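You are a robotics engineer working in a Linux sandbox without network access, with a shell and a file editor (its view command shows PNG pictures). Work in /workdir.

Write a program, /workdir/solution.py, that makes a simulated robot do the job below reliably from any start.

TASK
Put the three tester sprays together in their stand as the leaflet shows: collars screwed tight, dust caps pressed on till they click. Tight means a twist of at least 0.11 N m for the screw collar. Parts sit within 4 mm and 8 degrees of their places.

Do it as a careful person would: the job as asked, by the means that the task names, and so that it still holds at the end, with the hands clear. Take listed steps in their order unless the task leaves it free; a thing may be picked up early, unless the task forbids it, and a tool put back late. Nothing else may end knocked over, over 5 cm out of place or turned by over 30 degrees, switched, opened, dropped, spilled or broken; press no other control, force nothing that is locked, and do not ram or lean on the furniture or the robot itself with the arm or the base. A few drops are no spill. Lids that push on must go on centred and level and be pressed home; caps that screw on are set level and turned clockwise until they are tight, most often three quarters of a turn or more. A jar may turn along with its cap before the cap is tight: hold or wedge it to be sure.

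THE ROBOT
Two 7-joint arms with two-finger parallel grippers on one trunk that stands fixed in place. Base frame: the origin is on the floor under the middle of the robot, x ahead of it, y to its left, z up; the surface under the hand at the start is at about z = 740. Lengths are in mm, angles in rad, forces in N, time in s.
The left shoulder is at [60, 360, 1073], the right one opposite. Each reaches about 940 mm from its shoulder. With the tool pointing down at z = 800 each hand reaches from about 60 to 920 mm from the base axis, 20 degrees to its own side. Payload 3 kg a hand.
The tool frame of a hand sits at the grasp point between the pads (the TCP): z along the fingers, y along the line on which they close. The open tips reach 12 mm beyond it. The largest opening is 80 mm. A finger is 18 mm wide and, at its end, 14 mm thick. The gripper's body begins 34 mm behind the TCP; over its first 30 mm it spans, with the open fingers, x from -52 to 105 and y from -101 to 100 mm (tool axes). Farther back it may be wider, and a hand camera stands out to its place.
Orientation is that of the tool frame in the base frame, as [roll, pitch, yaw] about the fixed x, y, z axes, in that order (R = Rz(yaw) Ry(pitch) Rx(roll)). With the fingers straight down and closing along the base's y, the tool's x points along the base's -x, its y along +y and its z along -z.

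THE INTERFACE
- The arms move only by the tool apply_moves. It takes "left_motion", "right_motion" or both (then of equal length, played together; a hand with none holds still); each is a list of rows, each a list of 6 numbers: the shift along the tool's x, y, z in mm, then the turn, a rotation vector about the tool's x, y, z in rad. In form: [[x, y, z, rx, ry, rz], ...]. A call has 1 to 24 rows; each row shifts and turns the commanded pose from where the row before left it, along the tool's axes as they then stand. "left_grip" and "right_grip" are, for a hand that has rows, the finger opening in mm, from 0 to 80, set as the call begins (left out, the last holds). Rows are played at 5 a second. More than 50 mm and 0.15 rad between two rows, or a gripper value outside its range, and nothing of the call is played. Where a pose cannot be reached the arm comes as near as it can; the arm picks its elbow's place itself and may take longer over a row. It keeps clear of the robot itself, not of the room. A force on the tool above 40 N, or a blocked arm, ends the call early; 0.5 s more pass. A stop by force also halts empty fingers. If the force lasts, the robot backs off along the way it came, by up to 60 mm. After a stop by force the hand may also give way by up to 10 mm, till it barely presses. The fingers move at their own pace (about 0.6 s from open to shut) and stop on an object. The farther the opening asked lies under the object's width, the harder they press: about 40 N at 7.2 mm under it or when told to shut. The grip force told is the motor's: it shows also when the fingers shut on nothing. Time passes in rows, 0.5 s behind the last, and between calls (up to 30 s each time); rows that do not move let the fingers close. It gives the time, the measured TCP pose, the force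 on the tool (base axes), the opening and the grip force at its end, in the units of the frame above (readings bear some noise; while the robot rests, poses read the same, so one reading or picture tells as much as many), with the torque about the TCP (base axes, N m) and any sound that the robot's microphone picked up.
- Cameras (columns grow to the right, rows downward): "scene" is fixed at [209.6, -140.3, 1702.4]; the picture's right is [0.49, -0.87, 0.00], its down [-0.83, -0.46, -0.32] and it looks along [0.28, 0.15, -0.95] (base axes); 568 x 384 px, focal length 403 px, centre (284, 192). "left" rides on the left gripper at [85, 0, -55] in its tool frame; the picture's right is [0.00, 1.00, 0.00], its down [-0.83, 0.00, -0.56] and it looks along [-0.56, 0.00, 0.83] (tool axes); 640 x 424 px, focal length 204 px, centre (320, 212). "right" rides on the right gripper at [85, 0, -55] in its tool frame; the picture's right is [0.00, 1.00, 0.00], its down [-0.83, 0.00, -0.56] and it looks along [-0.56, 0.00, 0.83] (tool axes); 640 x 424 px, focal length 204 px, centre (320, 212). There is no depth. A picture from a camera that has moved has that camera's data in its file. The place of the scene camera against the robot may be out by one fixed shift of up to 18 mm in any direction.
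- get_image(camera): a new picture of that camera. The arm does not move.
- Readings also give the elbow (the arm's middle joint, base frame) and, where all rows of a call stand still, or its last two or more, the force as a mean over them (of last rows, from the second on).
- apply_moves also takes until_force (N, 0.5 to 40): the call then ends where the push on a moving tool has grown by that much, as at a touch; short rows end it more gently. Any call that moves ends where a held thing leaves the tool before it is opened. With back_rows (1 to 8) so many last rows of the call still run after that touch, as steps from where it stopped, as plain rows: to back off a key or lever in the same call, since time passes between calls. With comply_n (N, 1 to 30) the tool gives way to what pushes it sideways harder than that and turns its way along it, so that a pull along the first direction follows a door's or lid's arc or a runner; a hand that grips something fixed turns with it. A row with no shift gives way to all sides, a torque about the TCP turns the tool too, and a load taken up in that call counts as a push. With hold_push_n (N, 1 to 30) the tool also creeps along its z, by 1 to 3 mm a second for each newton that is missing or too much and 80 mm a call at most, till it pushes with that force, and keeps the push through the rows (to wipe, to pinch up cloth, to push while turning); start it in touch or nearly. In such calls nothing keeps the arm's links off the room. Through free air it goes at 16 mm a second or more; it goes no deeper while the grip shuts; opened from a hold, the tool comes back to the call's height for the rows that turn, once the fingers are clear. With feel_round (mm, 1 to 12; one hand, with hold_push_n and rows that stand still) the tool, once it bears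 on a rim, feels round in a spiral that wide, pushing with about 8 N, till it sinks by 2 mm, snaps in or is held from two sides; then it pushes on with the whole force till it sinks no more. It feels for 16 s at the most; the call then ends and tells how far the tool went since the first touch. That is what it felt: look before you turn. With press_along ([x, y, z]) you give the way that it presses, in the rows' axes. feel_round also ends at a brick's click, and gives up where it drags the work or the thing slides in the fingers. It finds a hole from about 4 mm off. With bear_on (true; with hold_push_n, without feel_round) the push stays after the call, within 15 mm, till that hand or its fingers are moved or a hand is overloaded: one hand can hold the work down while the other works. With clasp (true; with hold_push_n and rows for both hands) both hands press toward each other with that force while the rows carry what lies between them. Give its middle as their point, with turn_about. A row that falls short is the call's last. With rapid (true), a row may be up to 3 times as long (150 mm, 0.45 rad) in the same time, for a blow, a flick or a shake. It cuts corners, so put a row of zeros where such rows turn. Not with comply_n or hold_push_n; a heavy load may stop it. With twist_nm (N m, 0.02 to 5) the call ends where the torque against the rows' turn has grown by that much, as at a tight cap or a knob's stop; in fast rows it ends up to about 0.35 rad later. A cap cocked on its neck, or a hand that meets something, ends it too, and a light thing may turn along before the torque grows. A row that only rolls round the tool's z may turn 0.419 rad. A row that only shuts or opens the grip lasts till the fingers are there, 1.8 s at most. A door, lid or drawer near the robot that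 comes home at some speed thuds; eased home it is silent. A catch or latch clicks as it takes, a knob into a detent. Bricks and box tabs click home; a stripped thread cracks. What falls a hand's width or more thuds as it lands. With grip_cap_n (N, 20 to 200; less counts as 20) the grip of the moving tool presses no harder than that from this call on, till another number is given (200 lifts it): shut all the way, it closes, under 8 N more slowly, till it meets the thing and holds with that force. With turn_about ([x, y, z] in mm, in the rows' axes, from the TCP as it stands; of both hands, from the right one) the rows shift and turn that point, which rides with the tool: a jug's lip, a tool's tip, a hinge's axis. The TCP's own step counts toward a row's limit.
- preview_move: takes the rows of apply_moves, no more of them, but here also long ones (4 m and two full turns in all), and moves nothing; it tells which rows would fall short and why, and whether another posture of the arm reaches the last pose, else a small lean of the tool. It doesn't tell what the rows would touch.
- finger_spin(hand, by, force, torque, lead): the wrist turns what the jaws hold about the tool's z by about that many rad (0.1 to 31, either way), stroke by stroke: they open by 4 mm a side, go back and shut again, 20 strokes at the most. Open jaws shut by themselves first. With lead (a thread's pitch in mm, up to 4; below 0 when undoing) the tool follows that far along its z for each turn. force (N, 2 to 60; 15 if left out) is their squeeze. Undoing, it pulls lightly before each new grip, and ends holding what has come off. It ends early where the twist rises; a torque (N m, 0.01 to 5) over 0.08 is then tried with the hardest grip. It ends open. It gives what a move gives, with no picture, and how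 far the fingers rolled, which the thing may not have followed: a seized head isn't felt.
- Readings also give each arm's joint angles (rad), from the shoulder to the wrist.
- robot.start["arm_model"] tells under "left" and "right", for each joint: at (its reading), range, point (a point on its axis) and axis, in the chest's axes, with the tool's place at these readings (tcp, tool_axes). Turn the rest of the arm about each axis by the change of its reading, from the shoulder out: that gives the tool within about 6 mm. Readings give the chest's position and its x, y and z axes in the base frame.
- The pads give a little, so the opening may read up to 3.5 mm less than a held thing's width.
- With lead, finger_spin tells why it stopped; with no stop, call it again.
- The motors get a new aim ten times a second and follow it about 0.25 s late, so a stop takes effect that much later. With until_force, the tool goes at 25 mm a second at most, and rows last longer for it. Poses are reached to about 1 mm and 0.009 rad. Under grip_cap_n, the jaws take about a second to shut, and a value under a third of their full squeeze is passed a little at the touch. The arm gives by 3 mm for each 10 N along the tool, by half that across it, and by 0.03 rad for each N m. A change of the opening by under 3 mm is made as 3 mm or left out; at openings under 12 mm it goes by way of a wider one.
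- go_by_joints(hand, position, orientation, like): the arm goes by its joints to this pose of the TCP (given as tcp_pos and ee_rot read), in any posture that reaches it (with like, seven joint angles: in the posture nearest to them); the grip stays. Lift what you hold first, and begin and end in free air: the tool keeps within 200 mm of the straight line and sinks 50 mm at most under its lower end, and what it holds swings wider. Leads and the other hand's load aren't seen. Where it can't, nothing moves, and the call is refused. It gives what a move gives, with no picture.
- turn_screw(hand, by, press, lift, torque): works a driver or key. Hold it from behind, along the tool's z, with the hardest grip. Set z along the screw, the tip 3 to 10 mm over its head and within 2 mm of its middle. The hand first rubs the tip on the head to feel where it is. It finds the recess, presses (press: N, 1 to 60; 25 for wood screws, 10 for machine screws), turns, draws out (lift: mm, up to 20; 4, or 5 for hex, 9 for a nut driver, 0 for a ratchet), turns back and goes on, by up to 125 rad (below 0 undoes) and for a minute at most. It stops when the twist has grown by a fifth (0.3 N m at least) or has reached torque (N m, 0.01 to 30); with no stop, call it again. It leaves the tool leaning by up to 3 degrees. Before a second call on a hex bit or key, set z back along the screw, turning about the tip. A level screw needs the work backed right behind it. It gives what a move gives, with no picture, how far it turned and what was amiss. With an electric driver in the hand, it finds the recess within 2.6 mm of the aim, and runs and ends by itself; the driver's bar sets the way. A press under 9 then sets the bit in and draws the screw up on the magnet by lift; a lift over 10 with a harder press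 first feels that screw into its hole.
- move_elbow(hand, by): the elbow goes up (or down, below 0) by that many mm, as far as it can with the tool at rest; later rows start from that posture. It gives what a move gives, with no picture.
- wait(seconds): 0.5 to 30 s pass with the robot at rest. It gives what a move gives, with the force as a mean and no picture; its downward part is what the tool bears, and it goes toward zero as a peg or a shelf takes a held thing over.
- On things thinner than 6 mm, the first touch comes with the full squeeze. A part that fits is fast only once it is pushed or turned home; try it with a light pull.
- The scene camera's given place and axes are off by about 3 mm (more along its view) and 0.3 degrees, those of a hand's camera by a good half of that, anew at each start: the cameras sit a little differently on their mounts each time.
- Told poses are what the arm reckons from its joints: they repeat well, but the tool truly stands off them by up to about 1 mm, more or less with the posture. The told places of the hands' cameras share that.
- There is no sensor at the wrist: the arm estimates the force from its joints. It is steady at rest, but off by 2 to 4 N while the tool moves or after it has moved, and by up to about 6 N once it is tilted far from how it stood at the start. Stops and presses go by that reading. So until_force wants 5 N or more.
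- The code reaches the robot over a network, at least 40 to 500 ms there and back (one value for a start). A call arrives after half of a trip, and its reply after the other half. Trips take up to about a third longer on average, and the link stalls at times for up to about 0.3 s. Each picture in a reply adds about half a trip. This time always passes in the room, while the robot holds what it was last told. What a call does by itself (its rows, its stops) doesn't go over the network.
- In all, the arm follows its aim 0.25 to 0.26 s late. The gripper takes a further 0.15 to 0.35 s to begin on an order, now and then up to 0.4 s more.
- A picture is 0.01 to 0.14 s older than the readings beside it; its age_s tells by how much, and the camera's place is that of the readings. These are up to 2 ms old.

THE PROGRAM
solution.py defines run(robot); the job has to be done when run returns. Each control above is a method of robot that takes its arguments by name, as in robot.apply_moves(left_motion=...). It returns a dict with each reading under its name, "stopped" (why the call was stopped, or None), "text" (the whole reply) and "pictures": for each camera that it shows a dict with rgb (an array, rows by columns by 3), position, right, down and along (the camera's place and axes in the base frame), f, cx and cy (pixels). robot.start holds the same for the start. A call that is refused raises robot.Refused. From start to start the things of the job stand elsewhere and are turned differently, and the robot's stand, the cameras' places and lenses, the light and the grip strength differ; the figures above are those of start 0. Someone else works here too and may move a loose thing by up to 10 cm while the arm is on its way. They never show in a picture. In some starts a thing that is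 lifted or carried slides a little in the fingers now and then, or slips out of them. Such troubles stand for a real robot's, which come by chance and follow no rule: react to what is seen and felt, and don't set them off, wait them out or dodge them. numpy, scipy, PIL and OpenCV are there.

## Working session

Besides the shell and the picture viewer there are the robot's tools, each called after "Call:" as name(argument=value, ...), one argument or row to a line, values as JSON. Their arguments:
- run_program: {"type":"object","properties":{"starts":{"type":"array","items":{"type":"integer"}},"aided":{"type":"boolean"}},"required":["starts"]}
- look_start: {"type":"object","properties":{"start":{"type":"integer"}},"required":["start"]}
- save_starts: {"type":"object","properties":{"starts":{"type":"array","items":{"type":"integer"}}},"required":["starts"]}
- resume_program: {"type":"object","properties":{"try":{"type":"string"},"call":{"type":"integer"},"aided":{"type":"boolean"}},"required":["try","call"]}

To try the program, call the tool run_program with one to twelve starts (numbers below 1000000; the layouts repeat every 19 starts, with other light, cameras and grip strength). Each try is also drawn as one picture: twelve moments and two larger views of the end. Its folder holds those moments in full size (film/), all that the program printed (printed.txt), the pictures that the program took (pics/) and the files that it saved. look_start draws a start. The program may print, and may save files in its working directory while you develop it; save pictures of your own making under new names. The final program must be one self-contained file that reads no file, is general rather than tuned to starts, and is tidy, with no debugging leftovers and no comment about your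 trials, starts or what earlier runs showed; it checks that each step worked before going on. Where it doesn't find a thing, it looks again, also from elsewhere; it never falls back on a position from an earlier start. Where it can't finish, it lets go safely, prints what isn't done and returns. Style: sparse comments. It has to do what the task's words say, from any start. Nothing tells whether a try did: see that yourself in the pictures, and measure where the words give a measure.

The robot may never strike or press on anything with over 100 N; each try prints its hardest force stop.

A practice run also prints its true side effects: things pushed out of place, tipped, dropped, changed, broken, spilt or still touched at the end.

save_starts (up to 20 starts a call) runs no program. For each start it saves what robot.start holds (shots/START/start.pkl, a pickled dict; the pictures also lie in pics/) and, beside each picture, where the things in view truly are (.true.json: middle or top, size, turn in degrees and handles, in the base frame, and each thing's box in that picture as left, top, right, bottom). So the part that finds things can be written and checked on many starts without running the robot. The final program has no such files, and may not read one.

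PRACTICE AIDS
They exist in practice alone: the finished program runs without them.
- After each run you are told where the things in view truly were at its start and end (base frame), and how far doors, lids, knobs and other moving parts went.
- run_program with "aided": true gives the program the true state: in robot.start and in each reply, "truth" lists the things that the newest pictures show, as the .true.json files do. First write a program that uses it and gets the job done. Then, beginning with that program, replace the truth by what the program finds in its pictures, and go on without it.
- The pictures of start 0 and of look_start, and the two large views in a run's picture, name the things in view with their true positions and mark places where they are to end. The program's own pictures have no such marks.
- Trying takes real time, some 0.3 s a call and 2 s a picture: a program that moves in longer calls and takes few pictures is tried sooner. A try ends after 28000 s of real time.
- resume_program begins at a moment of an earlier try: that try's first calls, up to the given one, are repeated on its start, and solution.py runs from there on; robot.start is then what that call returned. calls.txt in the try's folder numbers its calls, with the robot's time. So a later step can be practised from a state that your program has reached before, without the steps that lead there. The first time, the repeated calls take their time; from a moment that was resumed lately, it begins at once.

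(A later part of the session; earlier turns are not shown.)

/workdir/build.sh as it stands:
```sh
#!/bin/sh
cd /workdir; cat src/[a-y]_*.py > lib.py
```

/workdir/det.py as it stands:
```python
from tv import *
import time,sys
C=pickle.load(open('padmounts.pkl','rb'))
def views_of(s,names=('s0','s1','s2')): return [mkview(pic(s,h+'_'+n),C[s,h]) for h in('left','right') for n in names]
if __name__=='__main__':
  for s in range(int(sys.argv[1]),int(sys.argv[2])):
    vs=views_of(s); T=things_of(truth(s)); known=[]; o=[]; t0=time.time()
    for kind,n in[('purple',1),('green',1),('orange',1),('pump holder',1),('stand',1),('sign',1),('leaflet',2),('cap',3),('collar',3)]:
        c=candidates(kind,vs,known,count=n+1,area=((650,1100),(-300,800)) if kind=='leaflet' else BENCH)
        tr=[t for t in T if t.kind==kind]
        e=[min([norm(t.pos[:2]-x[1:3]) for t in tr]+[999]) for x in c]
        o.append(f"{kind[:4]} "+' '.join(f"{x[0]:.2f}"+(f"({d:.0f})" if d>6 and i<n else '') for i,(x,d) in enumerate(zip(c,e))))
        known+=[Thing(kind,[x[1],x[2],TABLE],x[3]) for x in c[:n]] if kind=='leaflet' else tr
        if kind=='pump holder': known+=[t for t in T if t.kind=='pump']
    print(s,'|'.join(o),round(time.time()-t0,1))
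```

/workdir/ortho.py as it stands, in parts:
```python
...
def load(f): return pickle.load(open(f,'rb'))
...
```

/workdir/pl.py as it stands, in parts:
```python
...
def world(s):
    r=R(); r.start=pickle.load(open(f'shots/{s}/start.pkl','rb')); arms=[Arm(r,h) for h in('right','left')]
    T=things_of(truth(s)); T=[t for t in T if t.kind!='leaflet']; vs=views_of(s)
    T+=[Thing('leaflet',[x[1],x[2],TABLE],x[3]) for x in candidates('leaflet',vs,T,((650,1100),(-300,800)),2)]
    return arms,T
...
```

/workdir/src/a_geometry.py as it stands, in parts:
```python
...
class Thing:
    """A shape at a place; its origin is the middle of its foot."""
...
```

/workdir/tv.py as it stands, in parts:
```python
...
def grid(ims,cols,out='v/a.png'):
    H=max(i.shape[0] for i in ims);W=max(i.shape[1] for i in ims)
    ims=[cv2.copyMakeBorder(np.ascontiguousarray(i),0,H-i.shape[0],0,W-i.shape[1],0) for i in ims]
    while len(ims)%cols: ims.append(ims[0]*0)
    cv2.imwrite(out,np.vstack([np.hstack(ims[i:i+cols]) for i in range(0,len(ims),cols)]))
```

```bash
cd /workdir; cat src/b_vision.py; cat src/c_search.py
```

```text
# ---------------------------------------------------------------- pictures

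CONTRAST = {'purple': (0, -1, 1), 'green': (-0.7, 1, -0.3), 'orange': (1, 0, -1), 'teal': (-1, 0.5, 0.5),
            'yellow': (0.4, 0.6, -1), 'black': (-0.5, -0.3, -0.2), 'white': (0.2, 0.2, 0.6)}


def tones_of(rgb):
    """Colour masks, after a white balance on the grey palm at the picture's foot and then on the table."""
    red, green, blue = np.moveaxis(np.log(cv2.GaussianBlur(rgb, (0, 0), 0.6) + 6), -1, 0)
    a, b, light = red - green, green - blue, rgb.max(-1)
    a -= np.median(a[-15:]) + 0.02
    b -= np.median(b[-15:])
    brown, level = (abs(a - 0.25) < 0.1) & (abs(b - a) < 0.1), 110.0
    if brown.sum() > 8000:
        a -= np.median(a[brown]) - 0.24
        b -= np.median(b[brown]) - 0.25
        level = np.median(light[brown])
    teal = (a < -0.33) & (abs(b + 0.05) < 0.17)
    black = ((light < 0.3 * level) | (light < 0.75 * level) & (abs(a + 0.02) < 0.13) & (abs(b) < 0.16)) & ~teal
    tones = {'purple': (a > 0.05) & (b < -0.25) & (light > 0.2 * level), 'green': (a < -0.22) & (b > 0.15),
             'orange': (a > 0.31) & (b > 0.5), 'yellow': (a > -0.05) & (a < 0.3) & (b > 0.4 + a),
             'teal': teal, 'black': black, 'table': (a > 0.11) & (a < 0.42) & (abs(b - a) < 0.11) & ~black,
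             'wood': (a > 0.08) & (a < 0.5) & (b > a + 0.1) & (b < a + 0.5),
             'white': (abs(a + 0.01) < 0.09) & (abs(b - 0.01) < 0.13) & (light > 0.85 * level)}
    return {name: mask.astype(np.float32) for name, mask in tones.items()}


def sample(image, pixels):
    pixels = np.clip(pixels - 0.5, -9, 9999).astype(np.float32)
    return cv2.remap(image, pixels, None, cv2.INTER_LINEAR, borderValue=0)


class View:
    """A hand camera's picture; mount is that camera's correction (shift and turn, tool axes)."""

    def __init__(self, picture, pos, axes, opening, mount):
        self.rgb = np.asarray(picture['rgb'], np.float32)
        self.tones = tones_of(self.rgb)
        self.focal, self.centre = picture['f'], np.array([picture['cx'], picture['cy']], float)
        self.told_eye = np.array(picture['position'], float)
        self.told_axes = np.array([picture[k] for k in ('right', 'down', 'along')], float).T
        self.hand = Thing('hand', pos, solids=hand_shape(opening), axes=axes)
        self.opening = opening
        self.remount(mount)
        self.open = np.ones(self.rgb.shape[:2], np.float32)
        self.open[self.cover([self.hand], grow=3)] = 0

    def remount(self, mount):
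        self.eye = self.told_eye + self.hand.axes @ mount[:3]
        self.axes = turn(self.hand.axes @ mount[3:]) @ self.told_axes

    def project(self, points):
        seen = (points - self.eye) @ self.axes
        depth = seen[..., 2:]
        return np.where(depth > 5, self.centre + self.focal * seen[..., :2] / depth.clip(min=5), -1e4)

    def ray(self, pixel):
        return self.axes @ np.append((pixel - self.centre) / self.focal, 1)

    def cover(self, things, grow=0, tone=None):
        mask = np.zeros(self.rgb.shape[:2], np.uint8)
        for thing in things:
            for solid in thing.solids:
                if tone is None or solid.tone == tone:
                    seen = (thing.world(solid.points) - self.eye) @ self.axes
                    if seen[:, 2].max() > 10:
                        pixels = self.centre - 0.5 + self.focal * seen[:, :2] / seen[:, 2:].clip(min=10)
                        hull = cv2.convexHull(np.round(pixels * 8).astype(np.int32))
                        cv2.fillConvexPoly(mask, hull, 1, shift=3)
        if grow:
            mask = cv2.dilate(mask, cv2.getStructuringElement(cv2.MORPH_ELLIPSE, (2 * grow + 1,) * 2))
        return mask > 0

    def outline(self, thing, others):
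        """Points of the thing's silhouette that should show, with their outward normals in the picture."""
        pieces = [(t, s) for t in [thing, self.hand, *[o for o in others if o is not thing]] for s in t.solids]
        found = []
        for solid in thing.solids:
            pixels = self.project(thing.world(solid.points))
            if solid.tone is None or pixels.min() < -3000:
                continue
            hull = cv2.convexHull(pixels.astype(np.float32), returnPoints=False)[:, 0]
            closed = np.append(hull, hull[0])
            steps = np.diff(pixels[closed], axis=0)
            run = np.append(0, np.cumsum(np.linalg.norm(steps, axis=1)))
            marks = np.arange(0.5, run[-1], max(1.5, run[-1] / 120))
            side = np.searchsorted(run, marks) - 1
            share = ((marks - run[side]) / np.diff(run)[side])[:, None]
            points = solid.points[closed[side]] * (1 - share) + solid.points[closed[side + 1]] * share
            normals = steps[side] @ [[0, -1], [1, 0]] / np.diff(run)[side, None]
            spots = thing.world(points)
            margin = normals @ self.axes[:, :2].T * ((spots - self.eye) @ self.axes[:, 2:] * 2.5 / self.focal)
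            at = self.project(spots)
            shows = (at > 4).all(1) & (at < np.array(self.rgb.shape[1::-1]) - 4).all(1)
            rays = spots - self.eye
            rays /= np.linalg.norm(rays, axis=1)[:, None]
            for owner, other in pieces:
                way = owner.world(other.middle) - self.eye
                if other is solid and owner is thing or \
                        not (way @ way - (rays @ way) ** 2 < (other.radius + 5) ** 2).any():
                    continue
                eye, outside = owner.local(self.eye), owner.local(spots + margin)
                beyond = eye + (outside - eye) * (4 if other.tone == solid.tone else 0.96)
                shows &= ~other.cuts(eye, beyond)
                if owner is not thing:
                    shows &= ~other.cuts(eye, eye + (owner.local(spots - margin) - eye) * 0.96)
            if shows.any():
                found.append((solid.tone, points[shows], normals[shows]))
        return found

    def edges(self, thing, outline, reach):
        """Seeks an outline in the picture: points found, normals, where their edges lie, number sought."""
        steps = np.arange(-reach - 2, reach + 2.1, 0.5)
        matched, total = [(np.zeros((0, 3)), np.zeros((0, 2)), np.zeros((0, 2)))], 0
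        for tone, points, normals in outline:
            start = self.project(thing.world(points))
            path = start[:, None] + steps[:, None] * normals[:, None]
            level = cv2.GaussianBlur(sample(self.rgb, path) @ np.float32(CONTRAST[tone]), (5, 1), 1.0)
            inside = sample(self.tones[tone], path)
            fall = level[:, 3:-5] - level[:, 5:-3]
            fits = np.maximum(inside[:, :-8], inside[:, 2:-6]) * (1.2 - inside[:, 8:])
            peak = (fall >= level[:, 2:-6] - level[:, 4:-4]) & (fall > level[:, 4:-4] - level[:, 6:-2])
            merit = fall * fits * peak * np.exp(-0.5 * (steps[4:-4] / reach) ** 2)
            best, rows = merit.argmax(1) + 4, np.arange(len(points))
            before, top, after = (level[rows, best + k - 1] - level[rows, best + k + 1] for k in (-1, 0, 1))
            shift = steps[best] + 0.25 * (after - before) / np.maximum(2 * top - before - after, 1e-6)
            good = merit.max(1) > 2.5
            matched.append((points[good], normals[good], (start + shift[:, None] * normals)[good]))
            total += len(points)
        points, normals, pixels = (np.vstack(part) for part in zip(*matched))
        return points, normals, pixels, total


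def misfit(view, thing, edges):
    points, normals, pixels, _ = edges
    return ((view.project(thing.world(points)) - pixels) * normals).sum(1)


def fit(thing, views, others, moves, reaches=(7, 4, 2.5, 2.5), about=(0, 0, 0)):
    """Lays the thing's outline on the pictures. moves: rows of (shift, turn), each scaled to its likely size.

    Returns the number of outline points that match and their share of those that should."""
    moves = np.array(moves, float)
    axes, pivot = thing.axes, thing.world(about)
    amounts = np.zeros(len(moves))

    def put(amounts):
        move = amounts @ moves
        thing.axes = turn(move[3:]) @ axes
        thing.pos = pivot + move[:3] - thing.axes @ about

    def residuals(amounts):
        put(amounts)
        return np.concatenate([misfit(v, thing, e) for v, e in zip(views, edges)] + [amounts * 0.7])

    for reach in reaches:
        edges = [view.edges(thing, view.outline(thing, others), reach) for view in views]
        amounts = least_squares(residuals, amounts, loss='soft_l1' if reach > 3 else 'cauchy', f_scale=0.7,
                                max_nfev=15).x
        put(amounts)
    close = int((abs(residuals(amounts)[:-len(moves)]) < 1.2).sum())
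    return close, close / max(1, sum(e[3] for e in edges))


def shifts(*vectors):
    return [np.r_[v, 0, 0, 0] for v in vectors]


def turns(*vectors):
    return [np.r_[0, 0, 0, v] for v in vectors]


SLIDE = shifts((20, 0, 0), (0, 20, 0))
SWIVEL = SLIDE + turns((0, 0, 0.4))


PAD_FACE = (9.0, 1.0, 9.27, -4.55, 10.05)


def calibrate(views):
    """Finds how a camera truly sits from the near faces of its hand's pads; None if they don't show."""
    x, inner, outer, back, tip = PAD_FACE
    likely = np.array([1.6] * 3 + [0.0023] * 3)

    def pad_outline(view):
        found = []
        for side in (-1, 1):
            corners = np.array([(x, side * (view.opening / 2 + y), z)
                                for y, z in ((outer, back), (outer, tip), (inner, tip))])
            pixels = view.project(view.hand.world(corners))
            for a, b, count in ((0, 1, 14), (1, 2, 9)):
                normal = (pixels[b] - pixels[a]) @ [[0, -1], [1, 0]]
                normal *= np.sign(normal @ (pixels[1] - pixels.mean(0))) / norm(normal)
                points = corners[a] + np.linspace(0.2, 0.8, count)[:, None] * (corners[b] - corners[a])
                found.append(('black', points, np.tile(normal, (count, 1))))
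        return found

    def residuals(amounts):
        for view in views:
            view.remount(amounts * likely)
        return np.concatenate([misfit(v, v.hand, e) for v, e in zip(views, edges)] + [amounts * 0.5])

    amounts = np.zeros(6)
    for reach in (10, 7, 4, 2.5, 2.5):
        edges = [view.edges(view.hand, pad_outline(view), reach) for view in views]
        amounts = least_squares(residuals, amounts, loss='soft_l1' if reach > 3 else 'cauchy', f_scale=0.5).x
        close = (abs(residuals(amounts)) < 0.8).sum() / sum(e[3] for e in edges)
    return amounts * likely if close > 0.6 else None


# ---------------------------------------------------------------- finding things

def spots(xs, ys):
    return np.array(list(itertools.product(xs, ys)), float)


def circle(radius, count=8):
    return ring(radius, 0, count=count)[:, :2]


def round_pattern(tone, height, radius):
    return [(tone, height, circle(7, 6), 1), (tone, height, circle(radius + 16), -1.5),
            ('table', 0, circle(radius + 24), 0.3)]


# Where each kind shows which colour: (colour, height over the table, places, weight).
PATTERNS = {
    **{tone: [(tone, 8, circle(8, 4), 0.5), (tone, 88, circle(10, 6), 0.6), (tone, 108, circle(6, 4), 0.4),
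              (tone, 100, circle(48), -1), (tone, 0, circle(50), -1.3), ('table', 0, circle(55), 0.3)]
       for tone in COLOURS},
    'cap': round_pattern('teal', 17, 13.5),
    'collar': round_pattern('black', 10, 15.6),
    'pump': [('white', 138, circle(3, 4), 1), ('white', 124, circle(7, 6), 0.7), ('wood', 122, circle(19), 0.7)],
    'stand': [('black', 22, spots((-106, -50, -28, 28, 50, 106), (0, 25)), 0.6),
              ('black', 22, spots((-90, -66, -12, 12, 66, 90), (-8, 33)), 0.6),
              ('black', 13, spots(range(-80, 81, 40), (-32, -23)), 0.5),
              ('yellow', 10, spots(range(-105, 106, 30), (-44,)), 0.7),
              ('white', 10, spots((-104, 104), (-34, -24)), 0.3),
              ('table', 0, spots(range(-90, 91, 45), (-60, 75)), 0.3)],
    'pump holder': [('white', 138, spots((-2, 2), (-48, 0, 48)), 0.7), ('white', 124, spots((-6, 6), (-48, 0, 48)), 0.5),
                    ('wood', 122, spots((-14, 0, 14), (-72, -24, 24, 72)), 1),
                    ('wood', 122, spots((-36, 36), (-60, 0, 60)), -0.3)],
    'sign': [('yellow', 41, spots(range(-84, 85, 14), (0,)), 1), ('yellow', 18, spots((-82, -72, 72, 82), (0,)), 0.4),
             ('yellow', 30, spots((-102, 102), (0,)), -0.4), ('yellow', 30, spots(range(-80, 81, 40), (-30, 30)), -0.4),
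             ('wood', 10, spots((-50, 0, 50), (-15, 15)), 0.3)],
    'leaflet': [('white', 10, spots(range(-200, 201, 20), (4,)), 1), ('white', 90, spots(range(-200, 201, 25), (34,)), 0.5),
                ('table', 0, spots(range(-200, 201, 20), (-10,)), 1), ('white', 10, spots((-230, -220, 220, 230), (4,)), -0.5)],
}
TURNS = {'stand': np.radians(np.arange(0, 360, 3)), 'pump holder': np.radians(np.arange(0, 180, 5)),
         'sign': np.radians(np.arange(0, 180, 2)), 'leaflet': np.radians(np.arange(-130, -49, 2))}
BENCH = ((240, 1100), (-480, 520))


def candidates(kind, views, known, area=BENCH, count=6):
    """The places where the kind's colour pattern suits the pictures best: (score, x, y, yaw)."""
    pattern = PATTERNS[kind]
    cell = 5.0 if kind == 'leaflet' else 3.0
    pad = int(max(np.linalg.norm(places, axis=1).max() for _, _, places, _ in pattern) / cell) + 2
    xs, ys = (np.arange(low - pad * cell, high + pad * cell, cell) for low, high in area)
    grid = np.stack(np.meshgrid(xs, ys, [TABLE], indexing='ij'), -1)[:, :, 0]
    clear = [view.open * ~view.cover(known, grow=2) for view in views]
    layers = []
    for tone, height, places, weight in pattern:
        pixels = [view.project(grid + height * UP) for view in views]
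        votes = sum(sample((2 * v.tones[tone] - 1 if weight > 0 else v.tones[tone]) * c, p)
                    for v, c, p in zip(views, clear, pixels))
        seen = sum(sample(c, p) for c, p in zip(clear, pixels))
        layers.append((places, votes / (seen + 0.3) * np.float32(weight / len(places))))
    rows, columns = len(xs) - 2 * pad, len(ys) - 2 * pad
    best, yaws = np.full((rows, columns), -9.0), np.zeros((rows, columns))
    for yaw in TURNS.get(kind, [0.0]):
        score = np.zeros((rows, columns), np.float32)
        for places, layer in layers:
            for i, j in np.round(places @ spin(yaw)[:2, :2].T / cell).astype(int) + pad:
                score += layer[i:i + rows, j:j + columns]
        yaws[score > best] = yaw
        best = np.maximum(best, score)
    best = cv2.GaussianBlur(best, (0, 0), 0.7) / sum(max(entry[3], 0) for entry in pattern)
    found, apart = [], 300 if kind == 'leaflet' else 27
    for _ in range(count):
        i, j = np.unravel_index(best.argmax(), best.shape)
        found.append((best[i, j], xs[i + pad], ys[j + pad], yaws[i, j]))
        best[np.hypot(*np.ogrid[-i:rows - i, -j:columns - j]) * cell < apart] = -9
    return found
```

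```bash
cd /workdir; cat src/d_arm.py; cat src/e_plan.py; cat pl.py
```

```text
# ---------------------------------------------------------------- arms

class Trouble(Exception):
    """Something went wrong that a new look and another try may mend."""


class Pose:
    """The tool pointing down, headed along yaw (not wrapped) and pitched about the line on which it closes."""

    def __init__(self, pos, yaw=0.0, pitch=0.0):
        self.pos, self.yaw, self.pitch = np.array(pos, float), yaw, pitch
        c, s = math.cos(pitch), math.sin(pitch)
        self.axes = spin(yaw) @ np.array([[-c, 0, s], [0, 1, 0], [-s, 0, -c]])

    def shifted(self, by):
        return Pose(self.pos + by, self.yaw, self.pitch)

    def at_height(self, z):
        return self.shifted((z - self.pos[2]) * UP)

    def steps_to(self, other, length, angle):
        swing = math.hypot(other.yaw - self.yaw, other.pitch - self.pitch)
        n = math.ceil(max(norm(other.pos - self.pos) / length, swing / angle) - 1e-6)
        return [Pose(self.pos + k * (other.pos - self.pos), self.yaw + k * (other.yaw - self.yaw),
                     self.pitch + k * (other.pitch - self.pitch)) for k in np.arange(1, n + 1) / max(n, 1)]


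class Grasp:
    """How a thing sits in the hand: its foot in tool axes, the pitch that sets it upright, its yaw less the hand's."""

    def __init__(self, thing, pose):
        self.thing, self.pitch, self.twist = thing, pose.pitch, thing.yaw - pose.yaw
        self.foot = (thing.pos - pose.pos) @ pose.axes

    def pose_for(self, foot, yaw):
        pose = Pose(foot, yaw, self.pitch)
        return pose.shifted(-pose.axes @ self.foot)

    def carry(self, pos, axes):
        self.thing.pos = pos + axes @ self.foot
        self.thing.axes = axes @ Pose(pos, 0, self.pitch).axes.T @ spin(self.twist)


UPPER_ARM, FOREARM, WRIST_BACK, WRIST_SIDE, FOREARM_KINK = 326.6, 392.8, 207.0, 88.0, 0.212
STILL = [0.0] * 6


def rows_between(pos, axes, poses):
    rows = []
    for pose in poses:
        rows.append([*((pose.pos - pos) @ axes), *Rotation.from_matrix(axes.T @ pose.axes).as_rotvec()])
        pos, axes = pose.pos, pose.axes
    return [[float(value) for value in row] for row in rows]


class Arm:
    def __init__(self, robot, side):
        self.robot, self.side, self.sign = robot, side, 1 if side == 'left' else -1
        model = robot.start['arm_model'][side]
        self.shoulder = np.array(robot.start['chest position']) + model['point'][1]
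        roll_sign = np.sign(model['axis'][6][2])
        self.roll_range = sorted(roll_sign * np.array(model['range'][6]))
        self.mount, self.grasp, self.parked, self.heard = np.zeros(6), None, False, ''
        self.read(robot.start)
        self.aim = Pose(self.pos, self.bearing(self.pos) + roll_sign * model['at'][6])
        self.resync()

    def read(self, reply):
        self.pos = np.array(reply[self.side + '_tcp_pos'], float)
        self.axes = Rotation.from_euler('xyz', reply[self.side + '_ee_rot']).as_matrix()
        self.opening = reply[self.side + '_opening']
        self.torque = reply[self.side + '_moment'][2]
        if self.grasp:
            self.grasp.carry(self.pos, self.axes)

    @property
    def pose(self):
        yaw = self.aim.yaw + wrap(math.atan2(-self.axes[0, 1], self.axes[1, 1]) - self.aim.yaw)
        return Pose(self.pos, yaw, math.atan2(self.axes[:, 2] @ spin(yaw)[:, 0], -self.axes[2, 2]))

    def resync(self):
        self.aim, self.aim_axes = self.pose, self.axes

    def bearing(self, pos):
        return math.atan2(*(pos - self.shoulder)[1::-1])

    def posture(self, pose):
        """With the elbow up: wrist, forearm's direction, room to full stretch (mm) and to the roll's ends (rad)."""
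        z = pose.axes[:, 2]
        wrist = back = pose.pos - WRIST_BACK * z
        for _ in range(4):
            way = wrist - self.shoulder
            span = norm(way)
            bend = math.acos(np.clip((span ** 2 + FOREARM ** 2 - UPPER_ARM ** 2) / (2 * span * FOREARM), -1, 1))
            slope = math.asin(way[2] / span) - bend - FOREARM_KINK
            forearm = spin(self.bearing(wrist)) @ [math.cos(slope), 0, math.sin(slope)]
            outward = forearm - (forearm @ z) * z
            outward /= norm(outward)
            wrist = back - WRIST_SIDE * outward
        plain = pose.yaw - self.bearing(pose.pos)
        roll = plain + wrap(math.atan2(-outward @ pose.axes[:, 1], -outward @ pose.axes[:, 0]) - plain)
        slack = UPPER_ARM + FOREARM - norm(wrist - self.shoulder)
        return wrist, forearm, slack, min(roll - self.roll_range[0], self.roll_range[1] - roll)

    def reaches(self, pose, spare=6.0):
        _, _, slack, roll_room = self.posture(pose)
        return slack > spare and roll_room > 0.12

    def play(self, rows, grip=None, **options):
        """Plays rows; returns why they were stopped, if they were."""
        if grip is not None:
            options[self.side + '_grip'] = float(np.clip(grip, 0, 80))
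        self.heard = ''
        for first in range(0, len(rows), 24):
            reply = self.robot.apply_moves(**{self.side + '_motion': rows[first:first + 24]}, **options)
            self.read(reply)
            self.heard += ''.join(line for line in reply['text'].splitlines() if 'heard' in line)
            if reply['stopped']:
                self.resync()
                return reply['stopped']
        return None

    def follow(self, poses, rest=0, **options):
        rows = rows_between(self.aim.pos, self.aim_axes, poses) + [STILL] * rest
        if poses:
            self.aim, self.aim_axes = poses[-1], poses[-1].axes
        return self.play(rows or [STILL], **options)

    def move(self, *corners, stride=40.0, rest=0, grip=None):
        """Goes through free air, from corner to corner."""
        poses, last = [], self.aim
        for corner in corners:
            steps = last.steps_to(corner, stride, 0.125)
            poses += [last] * bool(poses and steps) + steps
            last = corner
        stopped = self.follow(poses, rest, grip=grip)
        if stopped:
            raise Trouble(f'the {self.side} arm was stopped: {stopped}')
        if rest and norm(self.pos - self.aim.pos) > 2:
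            missed = norm(self.pos - self.aim.pos)
            self.resync()
            if missed > 15:
                raise Trouble(f'the {self.side} arm fell short')

    def trim(self, goal, foot=(0, 0, 0)):
        """Nudges the hand until the point foot (tool axes) stands as it would in the goal pose."""
        for _ in range(3):
            off = goal.pos + goal.axes @ foot - self.pos - self.axes @ foot
            swing = goal.yaw - self.pose.yaw
            if norm(off[:2]) < 0.3 and abs(swing) < 0.004:
                return
            self.move(Pose(self.aim.pos + off, self.aim.yaw + swing, goal.pitch), stride=15, rest=2)

    def lower(self, by, force, gentle=12.0):
        """Goes straight down, the last part slowly, until the push has grown by force; tells whether it has."""
        start = self.aim
        slow = start.shifted(-max(by - gentle, 0) * UP)
        poses = start.steps_to(slow, max(5.0, by / 10), 1) + slow.steps_to(start.shifted(-by * UP), 2.0, 1)
        stopped = self.follow(poses, until_force=force)
        if stopped:
            self.aim = Pose(self.aim.pos, start.yaw, start.pitch)
            self.aim_axes = start.axes
        return bool(stopped)

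        self.play([STILL], grip=opening)

    def look(self):
        reply = self.robot.get_image(camera=self.side)
        self.read(reply)
        return View(reply['pictures'][self.side], self.pos, self.axes, self.opening, self.mount)


# ---------------------------------------------------------------- planning

def boxes(*rows):
    """Rounded boxes from rows of (x range, y range, z range, rounding)."""
    spans = np.array([row[:3] for row in rows], float)
    rounding = np.array([row[3] for row in rows], float)
    return spans.mean(2), abs(spans[..., 1] - spans[..., 0]) / 2 - rounding[:, None], rounding


def box_gaps(points, shape):
    middles, halves, rounding = shape
    if not len(points):
        return np.full(len(middles), 99.0)
    outside = abs(points[:, None] - middles) - halves
    return (np.linalg.norm(outside.clip(min=0), axis=-1) + outside.max(-1).clip(max=0)).min(0) - rounding


@functools.lru_cache(None)
def hand_boxes(opening):
    fingers = [((-9.5, 9.5), (side * opening / 2, side * (opening / 2 + thick)), zs, 0)
               for side in (-1, 1) for thick, zs in ((14.3, (-5, 12)), (20, (-14, -5)), (26, (-34, -14)))]
    return boxes(*fingers, ((-21, 21), (-104, 104), (-80, -34), 4), ((-32, 32), (-104, 104), (-110, -70), 8),
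                 ((-53, -20), (-17, 17), (-81, -45), 0), ((76, 111), (-17, 17), (-84, -46), 4),
                 ((20, 85), (-8, 8), (-105, -62), 0), ((-32, 32), (-94, 82), (-158, -108), 10),
                 ((-47, 47), (-47, 47), (-270, -108), 28))


@functools.lru_cache(None)
def load_boxes(kind):
    return boxes(*[(*zip(s.points.min(0), s.points.max(0)), 0) for s in SHAPES[kind]])


FINGER_BOXES = 6


def gaps(arm, pose, opening, cloud):
    """How far each part of the hand and the forearm stays from the cloud and from the table."""
    middles, halves, rounding = shape = hand_boxes(round(opening))
    near = (cloud - pose.pos) @ pose.axes
    near = near[(abs(near - [28, 0, -128]) < [110, 130, 166]).all(1)]
    floor = pose.pos[2] + middles @ pose.axes[2] - halves @ abs(pose.axes[2]) - rounding - TABLE
    floor[:FINGER_BOXES] = 99
    wrist, forearm, _, _ = arm.posture(pose)
    balls = wrist - np.outer([-45, 0, 60, 120, 180], forearm)
    tall = cloud[cloud[:, 2] > balls[:, 2].min() - 90]
    arm_gap = np.linalg.norm(tall[:, None] - balls, axis=-1).min(initial=200) - 62
    return np.r_[np.minimum(box_gaps(near, shape), floor), min(arm_gap, balls[:, 2].min() - 62 - TABLE)]


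def load_gap(grasp, pose, cloud):
    thing = Grasp(grasp.thing.copy(), pose)
    thing.foot, thing.pitch, thing.twist = grasp.foot, grasp.pitch, grasp.twist
    thing.carry(pose.pos, pose.axes)
    near = thing.thing.local(cloud)
    return box_gaps(near[(abs(near) < 170).all(1)], load_boxes(grasp.thing.kind)).min()


class Part:
    """How one kind of part is handled. Heights are over its foot."""

    def __init__(self, height, grasp, widths, symmetry, stroke, play, early=0.0):
        self.height, self.grasp, self.widths, self.symmetry = height, grasp, widths, symmetry
        self.stroke, self.play, self.early = stroke, play, early

    def width(self, twist):
        return self.widths[round(twist / (math.pi / 2)) % len(self.widths)]


# stroke: how far over its seat the part's foot starts; play: how far off its seat's height it may stop;
# early: how far over its seat it is let go.
BOTTLE = Part(118, 88, (36, 50), math.pi, stroke=38, play=8)
PARTS = {**{tone: BOTTLE for tone in COLOURS},
         'pump': Part(138, 128, (14,), 2 * math.pi, stroke=122, play=8),
         'collar': Part(24, 14, (31,), None, stroke=45, play=3),
         'cap': Part(32, 22, (27,), None, stroke=36, play=3),
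         'sign': Part(34, 36, (4,), math.pi, stroke=18, play=3, early=4)}
SIGN_END = 89.0
YAW_STEP = math.radians(15)


class Seat:
    """Where a part's foot is to go; lead is the way to the place from which the hand comes in."""

    def __init__(self, pos, yaw=None, lead=(0, 0, 0), stroke=None):
        self.pos, self.yaw, self.lead, self.stroke = np.array(pos, float), yaw, np.array(lead, float), stroke


class Plan:
    def __init__(self, cost, arm, thing, pick, place):
        self.cost, self.arm, self.thing, self.pick, self.place = cost, arm, thing, pick, place


def grasp_pose(kind, foot, yaw, pitch):
    tips = 12.4 * math.cos(pitch) + 9.5 * abs(math.sin(pitch))
    pose = Pose(foot + max(PARTS[kind].grasp, tips + 1.6) * UP, yaw, pitch)
    return pose.shifted(spin(yaw) @ [SIGN_END, 0, 0]) if kind == 'sign' else pose


def open_width(kind, twist):
    return PARTS[kind].width(twist) + (14 if kind == 'sign' else 22)


def free_width(kind, twist):
    return PARTS[kind].width(twist) + (5 if kind == 'sign' else 9)


def rate_poses(arm, kind, foot, yaw, pitch, cloud, placing):
    """The hand yaws at which the part can be held at this place, with their costs."""
    step = math.pi if kind == 'sign' else math.pi / 2 if kind in COLOURS else YAW_STEP
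    lift = PARTS[kind].stroke + 20 if kind != 'pump' else 150
    rated = []
    for k in range(-math.ceil(7 / step), math.ceil(7 / step) + 1):
        pose = grasp_pose(kind, foot + placing * PARTS[kind].early * UP, yaw + k * step, pitch)
        facing = pose.yaw - arm.bearing(foot)
        top = pose.shifted(max(lift, TABLE + 190 - foot[2]) * UP)
        if abs(facing) > 3.8 or not (arm.reaches(pose) and arm.reaches(top)):
            continue
        gap = gaps(arm, pose, (free_width if placing else open_width)(kind, k * step), cloud)
        if placing and kind == 'sign':
            gap[:FINGER_BOXES] += 7
        if gap.min() > 1.5:
            slack = arm.posture(top)[2]
            cost = 10 * ((1 - gap.clip(max=20) / 20) ** 3).sum() + abs(facing) * 0.8 + 0.06 * max(0, 60 - slack)
            rated.append((cost, pose))
    return rated


def plan_move(arms, thing, seat, pick_cloud, place_cloud, upright=False, any_turn=False):
    """The best arm and grasp to take the thing to the seat, or None."""
    part, best = PARTS[thing.kind], None
    pitches = (-72, -66, -60) if thing.kind == 'sign' else (0,) if upright else (0, 10, -10, 20, -20, 28, -30, -40)
    near = [cloud[np.linalg.norm(cloud[:, :2] - at[:2], axis=1) < 420]
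            for cloud, at in ((pick_cloud, thing.pos), (place_cloud, seat.pos))]
    seat_yaw = thing.yaw if seat.yaw is None else seat.yaw
    for pitch, arm in itertools.product(pitches, arms):
        base = 0.3 * abs(pitch - pitches[0]) + 4 * (pitch != pitches[0]) + 1.5 * arm.parked
        if best and base > best.cost:
            continue
        picks = rate_poses(arm, thing.kind, thing.pos, thing.yaw, math.radians(pitch), near[0], False)
        places = picks and rate_poses(arm, thing.kind, seat.pos, seat_yaw, math.radians(pitch), near[1], True)
        for (pick_cost, pick), (place_cost, place) in itertools.product(picks, places):
            swing = place.yaw - pick.yaw
            if part.symmetry and seat.yaw is not None and not any_turn and \
                    abs(wrap(thing.yaw + swing - seat_yaw, part.symmetry)) > 0.01:
                continue
            cost = base + pick_cost + place_cost + 0.3 * abs(swing)
            if not best or cost < best.cost:
                best = Plan(cost, arm, thing, pick, place)
    return best
from det import *
class R: pass
def world(s):
    r=R(); r.start=pickle.load(open(f'shots/{s}/start.pkl','rb')); arms=[Arm(r,h) for h in('right','left')]
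    T=things_of(truth(s)); T=[t for t in T if t.kind!='leaflet']; vs=views_of(s)
    T+=[Thing('leaflet',[x[1],x[2],TABLE],x[3]) for x in candidates('leaflet',vs,T,((650,1100),(-300,800)),2)]
    return arms,T
def cloud(T,ex): return np.vstack([t.skin() for t in T if t not in ex])
if __name__=='__main__':
  for s in range(int(sys.argv[1]),int(sys.argv[2])):
    arms,T=world(s); st=[t for t in T if t.kind=='stand'][0]; o=[]; t0=time.time()
    for kinds,dz in((COLOURS,0),(('pump',),10),(('collar',),107),(('cap',),123),(('sign',),0)):
        for i,t in enumerate([t for k in kinds for t in T if t.kind==k]):
            seat=Seat(st.world(SLOT if t.kind=='sign' else POCKETS[i]+dz*UP),st.yaw)
            own=[x for x in T if x is not t and norm(x.pos[:2]-seat.pos[:2])<5 and x.kind!='stand']
            p=plan_move(arms,t,seat,cloud(T,[t]),cloud(T,[t]+own),upright=t.kind=='collar')
            o.append(t.kind[:3]+(':NONE' if p is None else f':{p.arm.side[0]}{p.cost:.0f}'+(f'/{math.degrees(p.pick.pitch):.0f}' if p.pick.pitch else '')))
            t.pos,t.axes=seat.pos,spin(seat.yaw)
    print(s,' '.join(o),round(time.time()-t0))
```

View /workdir/start0/pics/000_scene.png

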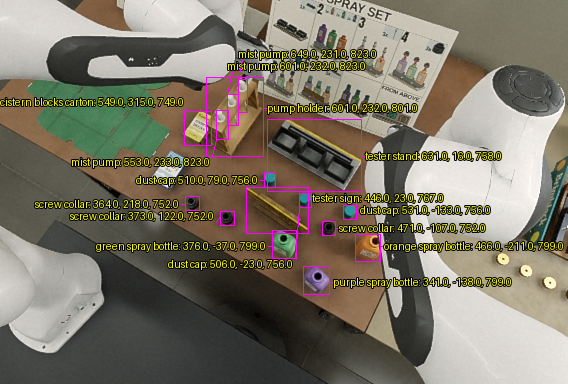

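```bash
cd /workdir; cat data.py tv.py det.py lay.py; cat layouts.txt | head -60; cat solution.py
```

```text
import pickle,glob,json,numpy as np
def folder(s): return f'runs/{"013" if s<10 else "014"}_start{s}'
from scipy.spatial.transform import Rotation as _R
_S={}
def startpic(s,h):
    if s not in _S: _S[s]=pickle.load(open(f'shots/{s}/start.pkl','rb'))
    d=_S[s]; return dict(d['pictures'][h],tcp=(np.array(d[h+'_tcp_pos']),_R.from_euler('xyz',d[h+'_ee_rot']).as_matrix()))
def pic(s,name):
    h=name.split('_')[0]; q=startpic(s,h)
    if name.endswith('_st'): return q
    p=pickle.load(open(f'{folder(s)}/{name}.pkl','rb'))
    C=lambda p:np.array([p['right'],p['down'],p['along']]).T
    R=C(p)@C(q).T@q['tcp'][1]; p['tcp']=(p['position']-R@q['tcp'][1].T@(q['position']-q['tcp'][0]),R); return p
_T={}
def truth(s):
    if s in _T: return _T[s]
    th={}
    for f in glob.glob(folder(s)+'/*.pkl'):
        for t in pickle.load(open(f,'rb'))['truth'] or []:
            if 'size' in t: th[(t['name'],tuple(t['centre']))]=t
    for c in ['scene','left','right']:
        for t in json.load(open(f'shots/{s}/pics/000_{c}.true.json'))['things']:
            if 'size' in t: th.setdefault((t['name'],tuple(t['centre'])),t)
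    _T[s]=list(th.values()); return _T[s]
def named(s,n): return [t for t in truth(s) if n in t['name']]
from lib import *
from data import *
def mkview(p,mount=np.zeros(6),opening=80): return View(p,p['tcp'][0],p['tcp'][1],opening,mount)
KIND={'tester stand':'stand','mist pump':'pump','tester sign':'sign','screw collar':'collar','dust cap':'cap','pump holder':'pump holder','sign holder':'sign holder','tester spray leaflet':'leaflet'}
def things_of(tr):
    out=[]
    for t in tr:
        k=KIND.get(t['name']) or (t['name'].split()[0] if 'spray bottle' in t['name'] else None)
        if not k: continue
        th=Thing(k,[*t['centre'][:2],t['foot_top_z'][0]],math.radians(t['yaw']-(90 if k=='sign holder' else 0)))
        if k=='leaflet': th.pos=th.world([0,-96.5,0])
        out.append(th)
    return out
def overlay(v,things,sc=3,crop=None,wire=False,gamma=.7,edges=True,rot=True):
    im=(255*(v.rgb[:,:,::-1]/255)**gamma).astype(np.uint8)
    if crop is None: crop=(0,0,640,424)
    x0,y0,x1,y1=[int(c) for c in crop]
    M=np.float32([[sc,0,(0.5-x0)*sc-.5],[0,sc,(0.5-y0)*sc-.5]])
    im=cv2.warpAffine(im,M,(int((x1-x0)*sc),int((y1-y0)*sc)),flags=cv2.INTER_CUBIC)
    P=lambda q:np.round(((q-[x0,y0])*sc-.5)*8).astype(np.int32)
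    for t in things:
        for s in t.solids:
            if s.tone is None or wire:
                q=v.project(t.world(s.points))
                if q.min()>-3000: cv2.polylines(im,[cv2.convexHull(P(q))],True,(255,255,0),1,cv2.LINE_AA,3)
        if t.kind!='hand':
            for tone,pts,n in v.outline(t,things):
                for q in P(v.project(t.world(pts))): cv2.circle(im,tuple(q),6,(0,0,255),-1,cv2.LINE_AA,3)
    return np.ascontiguousarray(im[::-1,::-1]) if rot else im
def around(v,P,r):
    q=v.project(np.array(P,float)); r=np.broadcast_to(r,2); return (*(q-r).round(),*(q+r).round())
def tonemap(v):
    col={'table':(60,80,110),'wood':(120,180,200),'white':(255,255,255),'black':(0,0,0),'purple':(255,0,160),'green':(0,220,0),'orange':(0,120,255),'yellow':(0,255,255),'teal':(220,220,0)}
    im=np.full(v.rgb.shape,128,np.uint8)
    for k,c in col.items(): im[v.tones[k]>0]=c
    im[v.open==0]=(0,0,160)
    return im[::-1,::-1]
def grid(ims,cols,out='v/a.png'):
    H=max(i.shape[0] for i in ims);W=max(i.shape[1] for i in ims)
    ims=[cv2.copyMakeBorder(np.ascontiguousarray(i),0,H-i.shape[0],0,W-i.shape[1],0) for i in ims]
    while len(ims)%cols: ims.append(ims[0]*0)
    cv2.imwrite(out,np.vstack([np.hstack(ims[i:i+cols]) for i in range(0,len(ims),cols)]))
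from tv import *
import time,sys
C=pickle.load(open('padmounts.pkl','rb'))
def views_of(s,names=('s0','s1','s2')): return [mkview(pic(s,h+'_'+n),C[s,h]) for h in('left','right') for n in names]
if __name__=='__main__':
  for s in range(int(sys.argv[1]),int(sys.argv[2])):
    vs=views_of(s); T=things_of(truth(s)); known=[]; o=[]; t0=time.time()
    for kind,n in[('purple',1),('green',1),('orange',1),('pump holder',1),('stand',1),('sign',1),('leaflet',2),('cap',3),('collar',3)]:
        c=candidates(kind,vs,known,count=n+1,area=((650,1100),(-300,800)) if kind=='leaflet' else BENCH)
        tr=[t for t in T if t.kind==kind]
        e=[min([norm(t.pos[:2]-x[1:3]) for t in tr]+[999]) for x in c]
        o.append(f"{kind[:4]} "+' '.join(f"{x[0]:.2f}"+(f"({d:.0f})" if d>6 and i<n else '') for i,(x,d) in enumerate(zip(c,e))))
        known+=[Thing(kind,[x[1],x[2],TABLE],x[3]) for x in c[:n]] if kind=='leaflet' else tr
        if kind=='pump holder': known+=[t for t in T if t.kind=='pump']
    print(s,'|'.join(o),round(time.time()-t0,1))
import pickle, numpy as np, json
short={'dust cap':'cap','screw collar':'col','green spray bottle':'G','orange spray bottle':'O','purple spray bottle':'P','pump holder':'hold','tester sign':'sign','tester stand':'STAND','mist pump':'pump'}
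for s in range(19):
    th={}
    for c in ['scene','left','right']:
        for t in json.load(open(f'shots/{s}/pics/000_{c}.true.json'))['things']:
            if 'size' not in t:
                if s==7: print(t)
                continue
            th[(t['name'],tuple(t['centre']))]=t
    d=pickle.load(open(f'shots/{s}/start.pkl','rb'))
    o=[]
    for k in sorted(th):
        t=th[k]
        if t['name'] in short and t['name']!='mist pump':
            n=short[t['name']]
            o.append(f"{n}({t['centre'][0]:.0f},{t['centre'][1]:.0f}"+(f",{t['yaw']:.0f})" if n not in('cap','col') else ')'))
    z={t['foot_top_z'][0] for t in th.values() if t['name']=='tester stand'}
    print(s,z,d['chest position'],d['pictures']['left']['f'],' '.join(o))
--- 0 [596.1, 216.3, 1020.0] [528.2, -231.1, 1079.3] [ 209.6 -140.3 1702.4] 403.0 204.0
   cistern blocks carton [549.0, 315.0, 749.0] [50.0, 80.0, 18.0] -90.0 0 [740.0, 758.0]
   dust cap [506.0, -23.0, 756.0] [28.0, 27.0, 32.0] 160.0 0 [740.0, 772.0]
   dust cap [510.0, 79.0, 756.0] [28.0, 27.0, 32.0] 140.0 0 [740.0, 772.0]
   dust cap [531.0, -133.0, 756.0] [28.0, 27.0, 32.0] 21.0 0 [740.0, 772.0]
   green spray bottle [376.0, -37.0, 799.0] [50.0, 36.0, 118.0] -89.0 0 [740.0, 858.0]
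   mist pump [553.0, 233.0, 823.0] [23.0, 23.0, 138.0] -91.0 0 [754.0, 892.0]
   mist pump [601.0, 232.0, 823.0] [23.0, 23.0, 138.0] -91.0 0 [754.0, 892.0]
   mist pump [649.0, 231.0, 823.0] [23.0, 23.0, 138.0] -91.0 0 [754.0, 892.0]
   orange spray bottle [466.0, -211.0, 799.0] [50.0, 36.0, 118.0] 98.0 0 [740.0, 858.0]
   pump holder [601.0, 232.0, 801.0] [60.0, 160.0, 122.0] -91.0 0 [740.0, 862.0]
   purple spray bottle [341.0, -138.0, 799.0] [50.0, 36.0, 118.0] 78.0 0 [740.0, 858.0]
   screw collar [364.0, 218.0, 752.0] [32.0, 30.0, 24.0] 85.0 0 [740.0, 764.0]
   screw collar [373.0, 122.0, 752.0] [32.0, 30.0, 24.0] -48.0 0 [740.0, 764.0]
   screw collar [471.0, -107.0, 752.0] [32.0, 30.0, 24.0] -121.0 0 [740.0, 764.0]
   tester sign [446.0, 23.0, 767.0] [180.0, 4.0, 34.0] -96.0 0 [750.0, 784.0]
   tester stand [631.0, 16.0, 758.0] [230.0, 95.0, 36.0] 87.0 0 [740.0, 776.0]
--- 1 [582.0, 204.2, 1033.8] [480.3, -209.2, 1026.7] [ 491.1 -135.8 1760.5] 527.5 204.0
   dust cap [512.0, -178.0, 756.0] [28.0, 27.0, 32.0] 93.0 0 [740.0, 772.0]
   dust cap [517.0, 100.0, 756.0] [28.0, 27.0, 32.0] 98.0 0 [740.0, 772.0]
   dust cap [753.0, -273.0, 756.0] [28.0, 27.0, 32.0] -93.0 0 [740.0, 772.0]
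   green spray bottle [571.0, -198.0, 799.0] [50.0, 36.0, 118.0] 100.0 0 [740.0, 858.0]
   laundry bar carton [559.0, 265.0, 749.0] [52.0, 88.0, 18.0] -90.0 0 [740.0, 758.0]
   mist pump [682.0, 160.0, 823.0] [23.0, 23.0, 138.0] -100.0 0 [754.0, 892.0]
   mist pump [729.0, 152.0, 823.0] [23.0, 23.0, 138.0] -100.0 0 [754.0, 892.0]
   mist pump [777.0, 143.0, 823.0] [23.0, 23.0, 138.0] -100.0 0 [754.0, 892.0]
   orange spray bottle [540.0, -20.0, 799.0] [50.0, 36.0, 118.0] -94.0 0 [740.0, 858.0]
   pump holder [729.0, 152.0, 801.0] [60.0, 160.0, 122.0] -100.0 0 [740.0, 862.0]
   purple spray bottle [836.0, -94.0, 799.0] [50.0, 36.0, 118.0] -75.0 0 [740.0, 858.0]
   screw collar [482.0, -61.0, 752.0] [32.0, 30.0, 24.0] -28.0 0 [740.0, 764.0]
   screw collar [494.0, 198.0, 752.0] [32.0, 30.0, 24.0] -16.0 0 [740.0, 764.0]
   screw collar [638.0, -207.0, 752.0] [32.0, 30.0, 24.0] 179.0 0 [740.0, 764.0]
   tester sign [606.0, -22.0, 767.0] [180.0, 4.0, 34.0] -100.0 0 [750.0, 784.0]
   tester stand [717.0, -26.0, 758.0] [230.0, 95.0, 36.0] -94.0 0 [740.0, 776.0]
--- 2 [529.8, 264.9, 1058.5] [577.2, -320.6, 1122.7] [ 453.5 -157.2 1753.9] 363.7 204.0
   cistern blocks carton [649.0, 265.0, 749.0] [50.0, 80.0, 18.0] -90.0 0 [740.0, 758.0]
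   dust cap [482.0, -255.0, 756.0] [28.0, 27.0, 32.0] -153.0 0 [740.0, 772.0]
   dust cap [546.0, -240.0, 756.0] [28.0, 27.0, 32.0] 117.0 0 [740.0, 772.0]
   dust cap [769.0, -154.0, 756.0] [28.0, 27.0, 32.0] -42.0 0 [740.0, 772.0]
   green spray bottle [758.0, 23.0, 799.0] [50.0, 36.0, 118.0] 175.0 0 [740.0, 858.0]
   laundry bar carton [509.0, 265.0, 749.0] [52.0, 88.0, 18.0] -90.0 0 [740.0, 758.0]
   mist pump [672.0, 103.0, 823.0] [23.0, 23.0, 138.0] -91.0 0 [754.0, 892.0]
   mist pump [720.0, 102.0, 823.0] [23.0, 23.0, 138.0] -91.0 0 [754.0, 892.0]
   mist pump [768.0, 101.0, 823.0] [23.0, 23.0, 138.0] -91.0 0 [754.0, 892.0]
   orange spray bottle [440.0, -182.0, 799.0] [50.0, 36.0, 118.0] -79.0 0 [740.0, 858.0]
   purple spray bottle [731.0, -237.0, 799.0] [50.0, 36.0, 118.0] -109.0 0 [740.0, 858.0]
   screw collar [460.0, 53.0, 752.0] [32.0, 30.0, 24.0] -29.0 0 [740.0, 764.0]
   screw collar [584.0, 174.0, 752.0] [32.0, 30.0, 24.0] -54.0 0 [740.0, 764.0]
   screw collar [767.0, 174.0, 752.0] [32.0, 30.0, 24.0] 116.0 0 [740.0, 764.0]
   tester sign [522.0, -18.0, 767.0] [180.0, 4.0, 34.0] -92.0 0 [750.0, 784.0]
   tester stand [655.0, -72.0, 758.0] [230.0, 95.0, 36.0] -92.0 0 [740.0, 776.0]
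--- 3 [591.8, 222.6, 1083.2] [564.7, -276.1, 1107.2] [ 414.   -87.4 1753.5] 348.0 204.0
   dust cap [496.0, -175.0, 756.0] [28.0, 27.0, 32.0] -49.0 0 [740.0, 772.0]
   dust cap [554.0, 208.0, 756.0] [28.0, 27.0, 32.0] 14.0 0 [740.0, 772.0]
   dust cap [588.0, -217.0, 756.0] [28.0, 27.0, 32.0] 80.0 0 [740.0, 772.0]
   green spray bottle [765.0, -160.0, 799.0] [50.0, 36.0, 118.0] 164.0 0 [740.0, 858.0]
   laundry bar carton [559.0, 315.0, 749.0] [52.0, 88.0, 18.0] -90.0 0 [740.0, 758.0]
   mist pump [695.0, 193.0, 823.0] [23.0, 23.0, 138.0] -75.0 0 [754.0, 892.0]
   mist pump [742.0, 205.0, 823.0] [23.0, 23.0, 138.0] -75.0 0 [754.0, 892.0]
   mist pump [788.0, 217.0, 823.0] [23.0, 23.0, 138.0] -75.0 0 [754.0, 892.0]
import numpy as np, pickle, time
from scipy.spatial.transform import Rotation as Rot
DOWN=np.diag([-1.,1,-1])
def Rz(a): return Rot.from_euler('z',a).as_matrix()
def ori(yaw=0,pitch=0):
    return Rz(np.radians(yaw))@Rot.from_euler('y',-np.radians(pitch)).as_matrix()@DOWN
class X:
    def __init__(s,robot):
        s.r=robot; s.last=robot.start; s.n=0; s.shots=[]
        s.cmd={h:s.pose(h) for h in('left','right')}
    def pose(s,h):
        return np.array(s.last[h+'_tcp_pos']),Rot.from_euler('xyz',s.last[h+'_ee_rot']).as_matrix()
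    def go(s,h,p,R=None,step=40,grip=None,**k):
        p0,R0=s.cmd[h]; p=np.array(p,float)
        if R is None: R=R0
        rv=Rot.from_matrix(R0.T@R).as_rotvec()
        n=max(1,int(np.ceil(np.linalg.norm(p-p0)/step)),int(np.ceil(np.linalg.norm(rv)/0.14)))
        rows=[];Rc=R0
        for i in range(n):
            rows.append(list(Rc.T@(p-p0)/n)+list(rv/n)); Rc=Rc@Rot.from_rotvec(rv/n).as_matrix()
        for i in range(0,n,24):
            a={h+'_motion':[[float(x) for x in r] for r in rows[i:i+24]]}
            if grip is not None: a[h+'_grip']=grip
            t=time.time()
            s.last=s.r.apply_moves(**a,**k)
            if s.last['stopped']: break
        s.cmd[h]=(p,R) if not s.last['stopped'] else s.pose(h)
        return s.last
    def cam(s,h,target,dist,yaw,pitch):
        R=ori(yaw,pitch); along=R@np.array([-.562,0,.827])
        c=np.array(target,float)-along*dist
        return c-R@np.array([85,0,-55.]),R
    def shot(s,h,name):
        r=s.r.get_image(camera=h)
        p=r['pictures'][h]
        pickle.dump(dict(p,truth=r.get('truth'),tcp=s.pose(h) if h!='scene' else None),open(name+'.pkl','wb'))
        return p
def run(robot):
    x=X(robot)
    st=[t for t in robot.start['truth'] if t['name']=='tester stand'][0]
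    c=np.array(st['centre'][:2])
    for h,s,o in(('right',-1,'left'),('left',1,'right')):
        if h=='right': x.go('left',[330,580,1080],ori(30,0))
        x.go(h,[400,s*170,1045],ori(0,0)); x.shot(h,h+'_s0')
        x.go(h,[660,s*170,1045],ori(0,0)); x.shot(h,h+'_s1')
        x.go(h,[560,0,1045],ori(-s*60,0)); x.shot(h,h+'_s2')
        q=c-[40,-s*20]
        x.go(h,[*q,1045],ori(0,0))
        for i,yaw in enumerate((0,-80,80)):
            x.go(h,[*q,925],ori(yaw,0)); x.shot(h,h+'_c%d'%i)
        x.go(h,[*q,1045],ori(0,0))
        x.go(h,[330,s*580,1080],ori(s*30,0))
    x.go('left',[330,580,1080],ori(30,0))
```

```bash
cd /workdir; export OMP_NUM_THREADS=1; ./build.sh; cat > mk_worlds.py <<'E'
from pl import *
W={}
for s in range(19):
    arms,T=world(s); W[s]=[(t.kind,t.pos,t.yaw) for t in T]
pickle.dump(W,open('worlds.pkl','wb'))
E
time python3 mk_worlds.py
cat > top.py <<'E'
from tv import *
W=pickle.load(open('worlds.pkl','rb'))
col={'purple':(255,0,160),'green':(0,180,0),'orange':(0,120,255),'cap':(200,200,0),'collar':(0,0,0),'sign':(0,200,220),'pump':(255,255,255),'stand':(90,90,90),'pump holder':(120,180,200),'sign holder':(150,200,220),'leaflet':(200,180,180)}
def topview(T,label,sc=.5,extra=()):
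    im=np.full((int(720*sc),int(900*sc),3),235,np.uint8)
    P=lambda p:np.round(np.c_[(500-p[:,1])*sc,(1020-p[:,0])*sc]*8).astype(np.int32)
    for x in range(300,1001,100): cv2.line(im,(0,int((1020-x)*sc)),(999,int((1020-x)*sc)),(215,215,215)); cv2.putText(im,str(x),(0,int((1020-x)*sc)),0,.3,(0,0,0))
    for y in range(-400,501,100): cv2.line(im,(int((500-y)*sc),0),(int((500-y)*sc),999),(215,215,215))
    for t in sorted(T,key=lambda t:t.kind in('pump','sign')):
        for i,s in enumerate(t.solids):
            c=col[t.kind] if t.kind!='stand' or i else (170,170,170)
            cv2.fillConvexPoly(im,cv2.convexHull(P(t.world(s.points))),c,cv2.LINE_AA,3)
    for t in extra:
        for s in t.solids: cv2.polylines(im,[cv2.convexHull(P(t.world(s.points)))],True,(0,0,255),1,cv2.LINE_AA,3)
    cv2.putText(im,str(label),(30,20),0,.7,(0,0,255),2)
    return im
if __name__=='__main__':
    import sys
    grid([topview([Thing(*x) for x in W[s]],s) for s in map(int,sys.argv[1:])],4)
E
python3 top.py 1 2 5 7 9 10 11 13 14 15 16 17 18 3 12 0
```

```text
real	0m3.972s
user	0m3.467s
sys	0m0.499s
```

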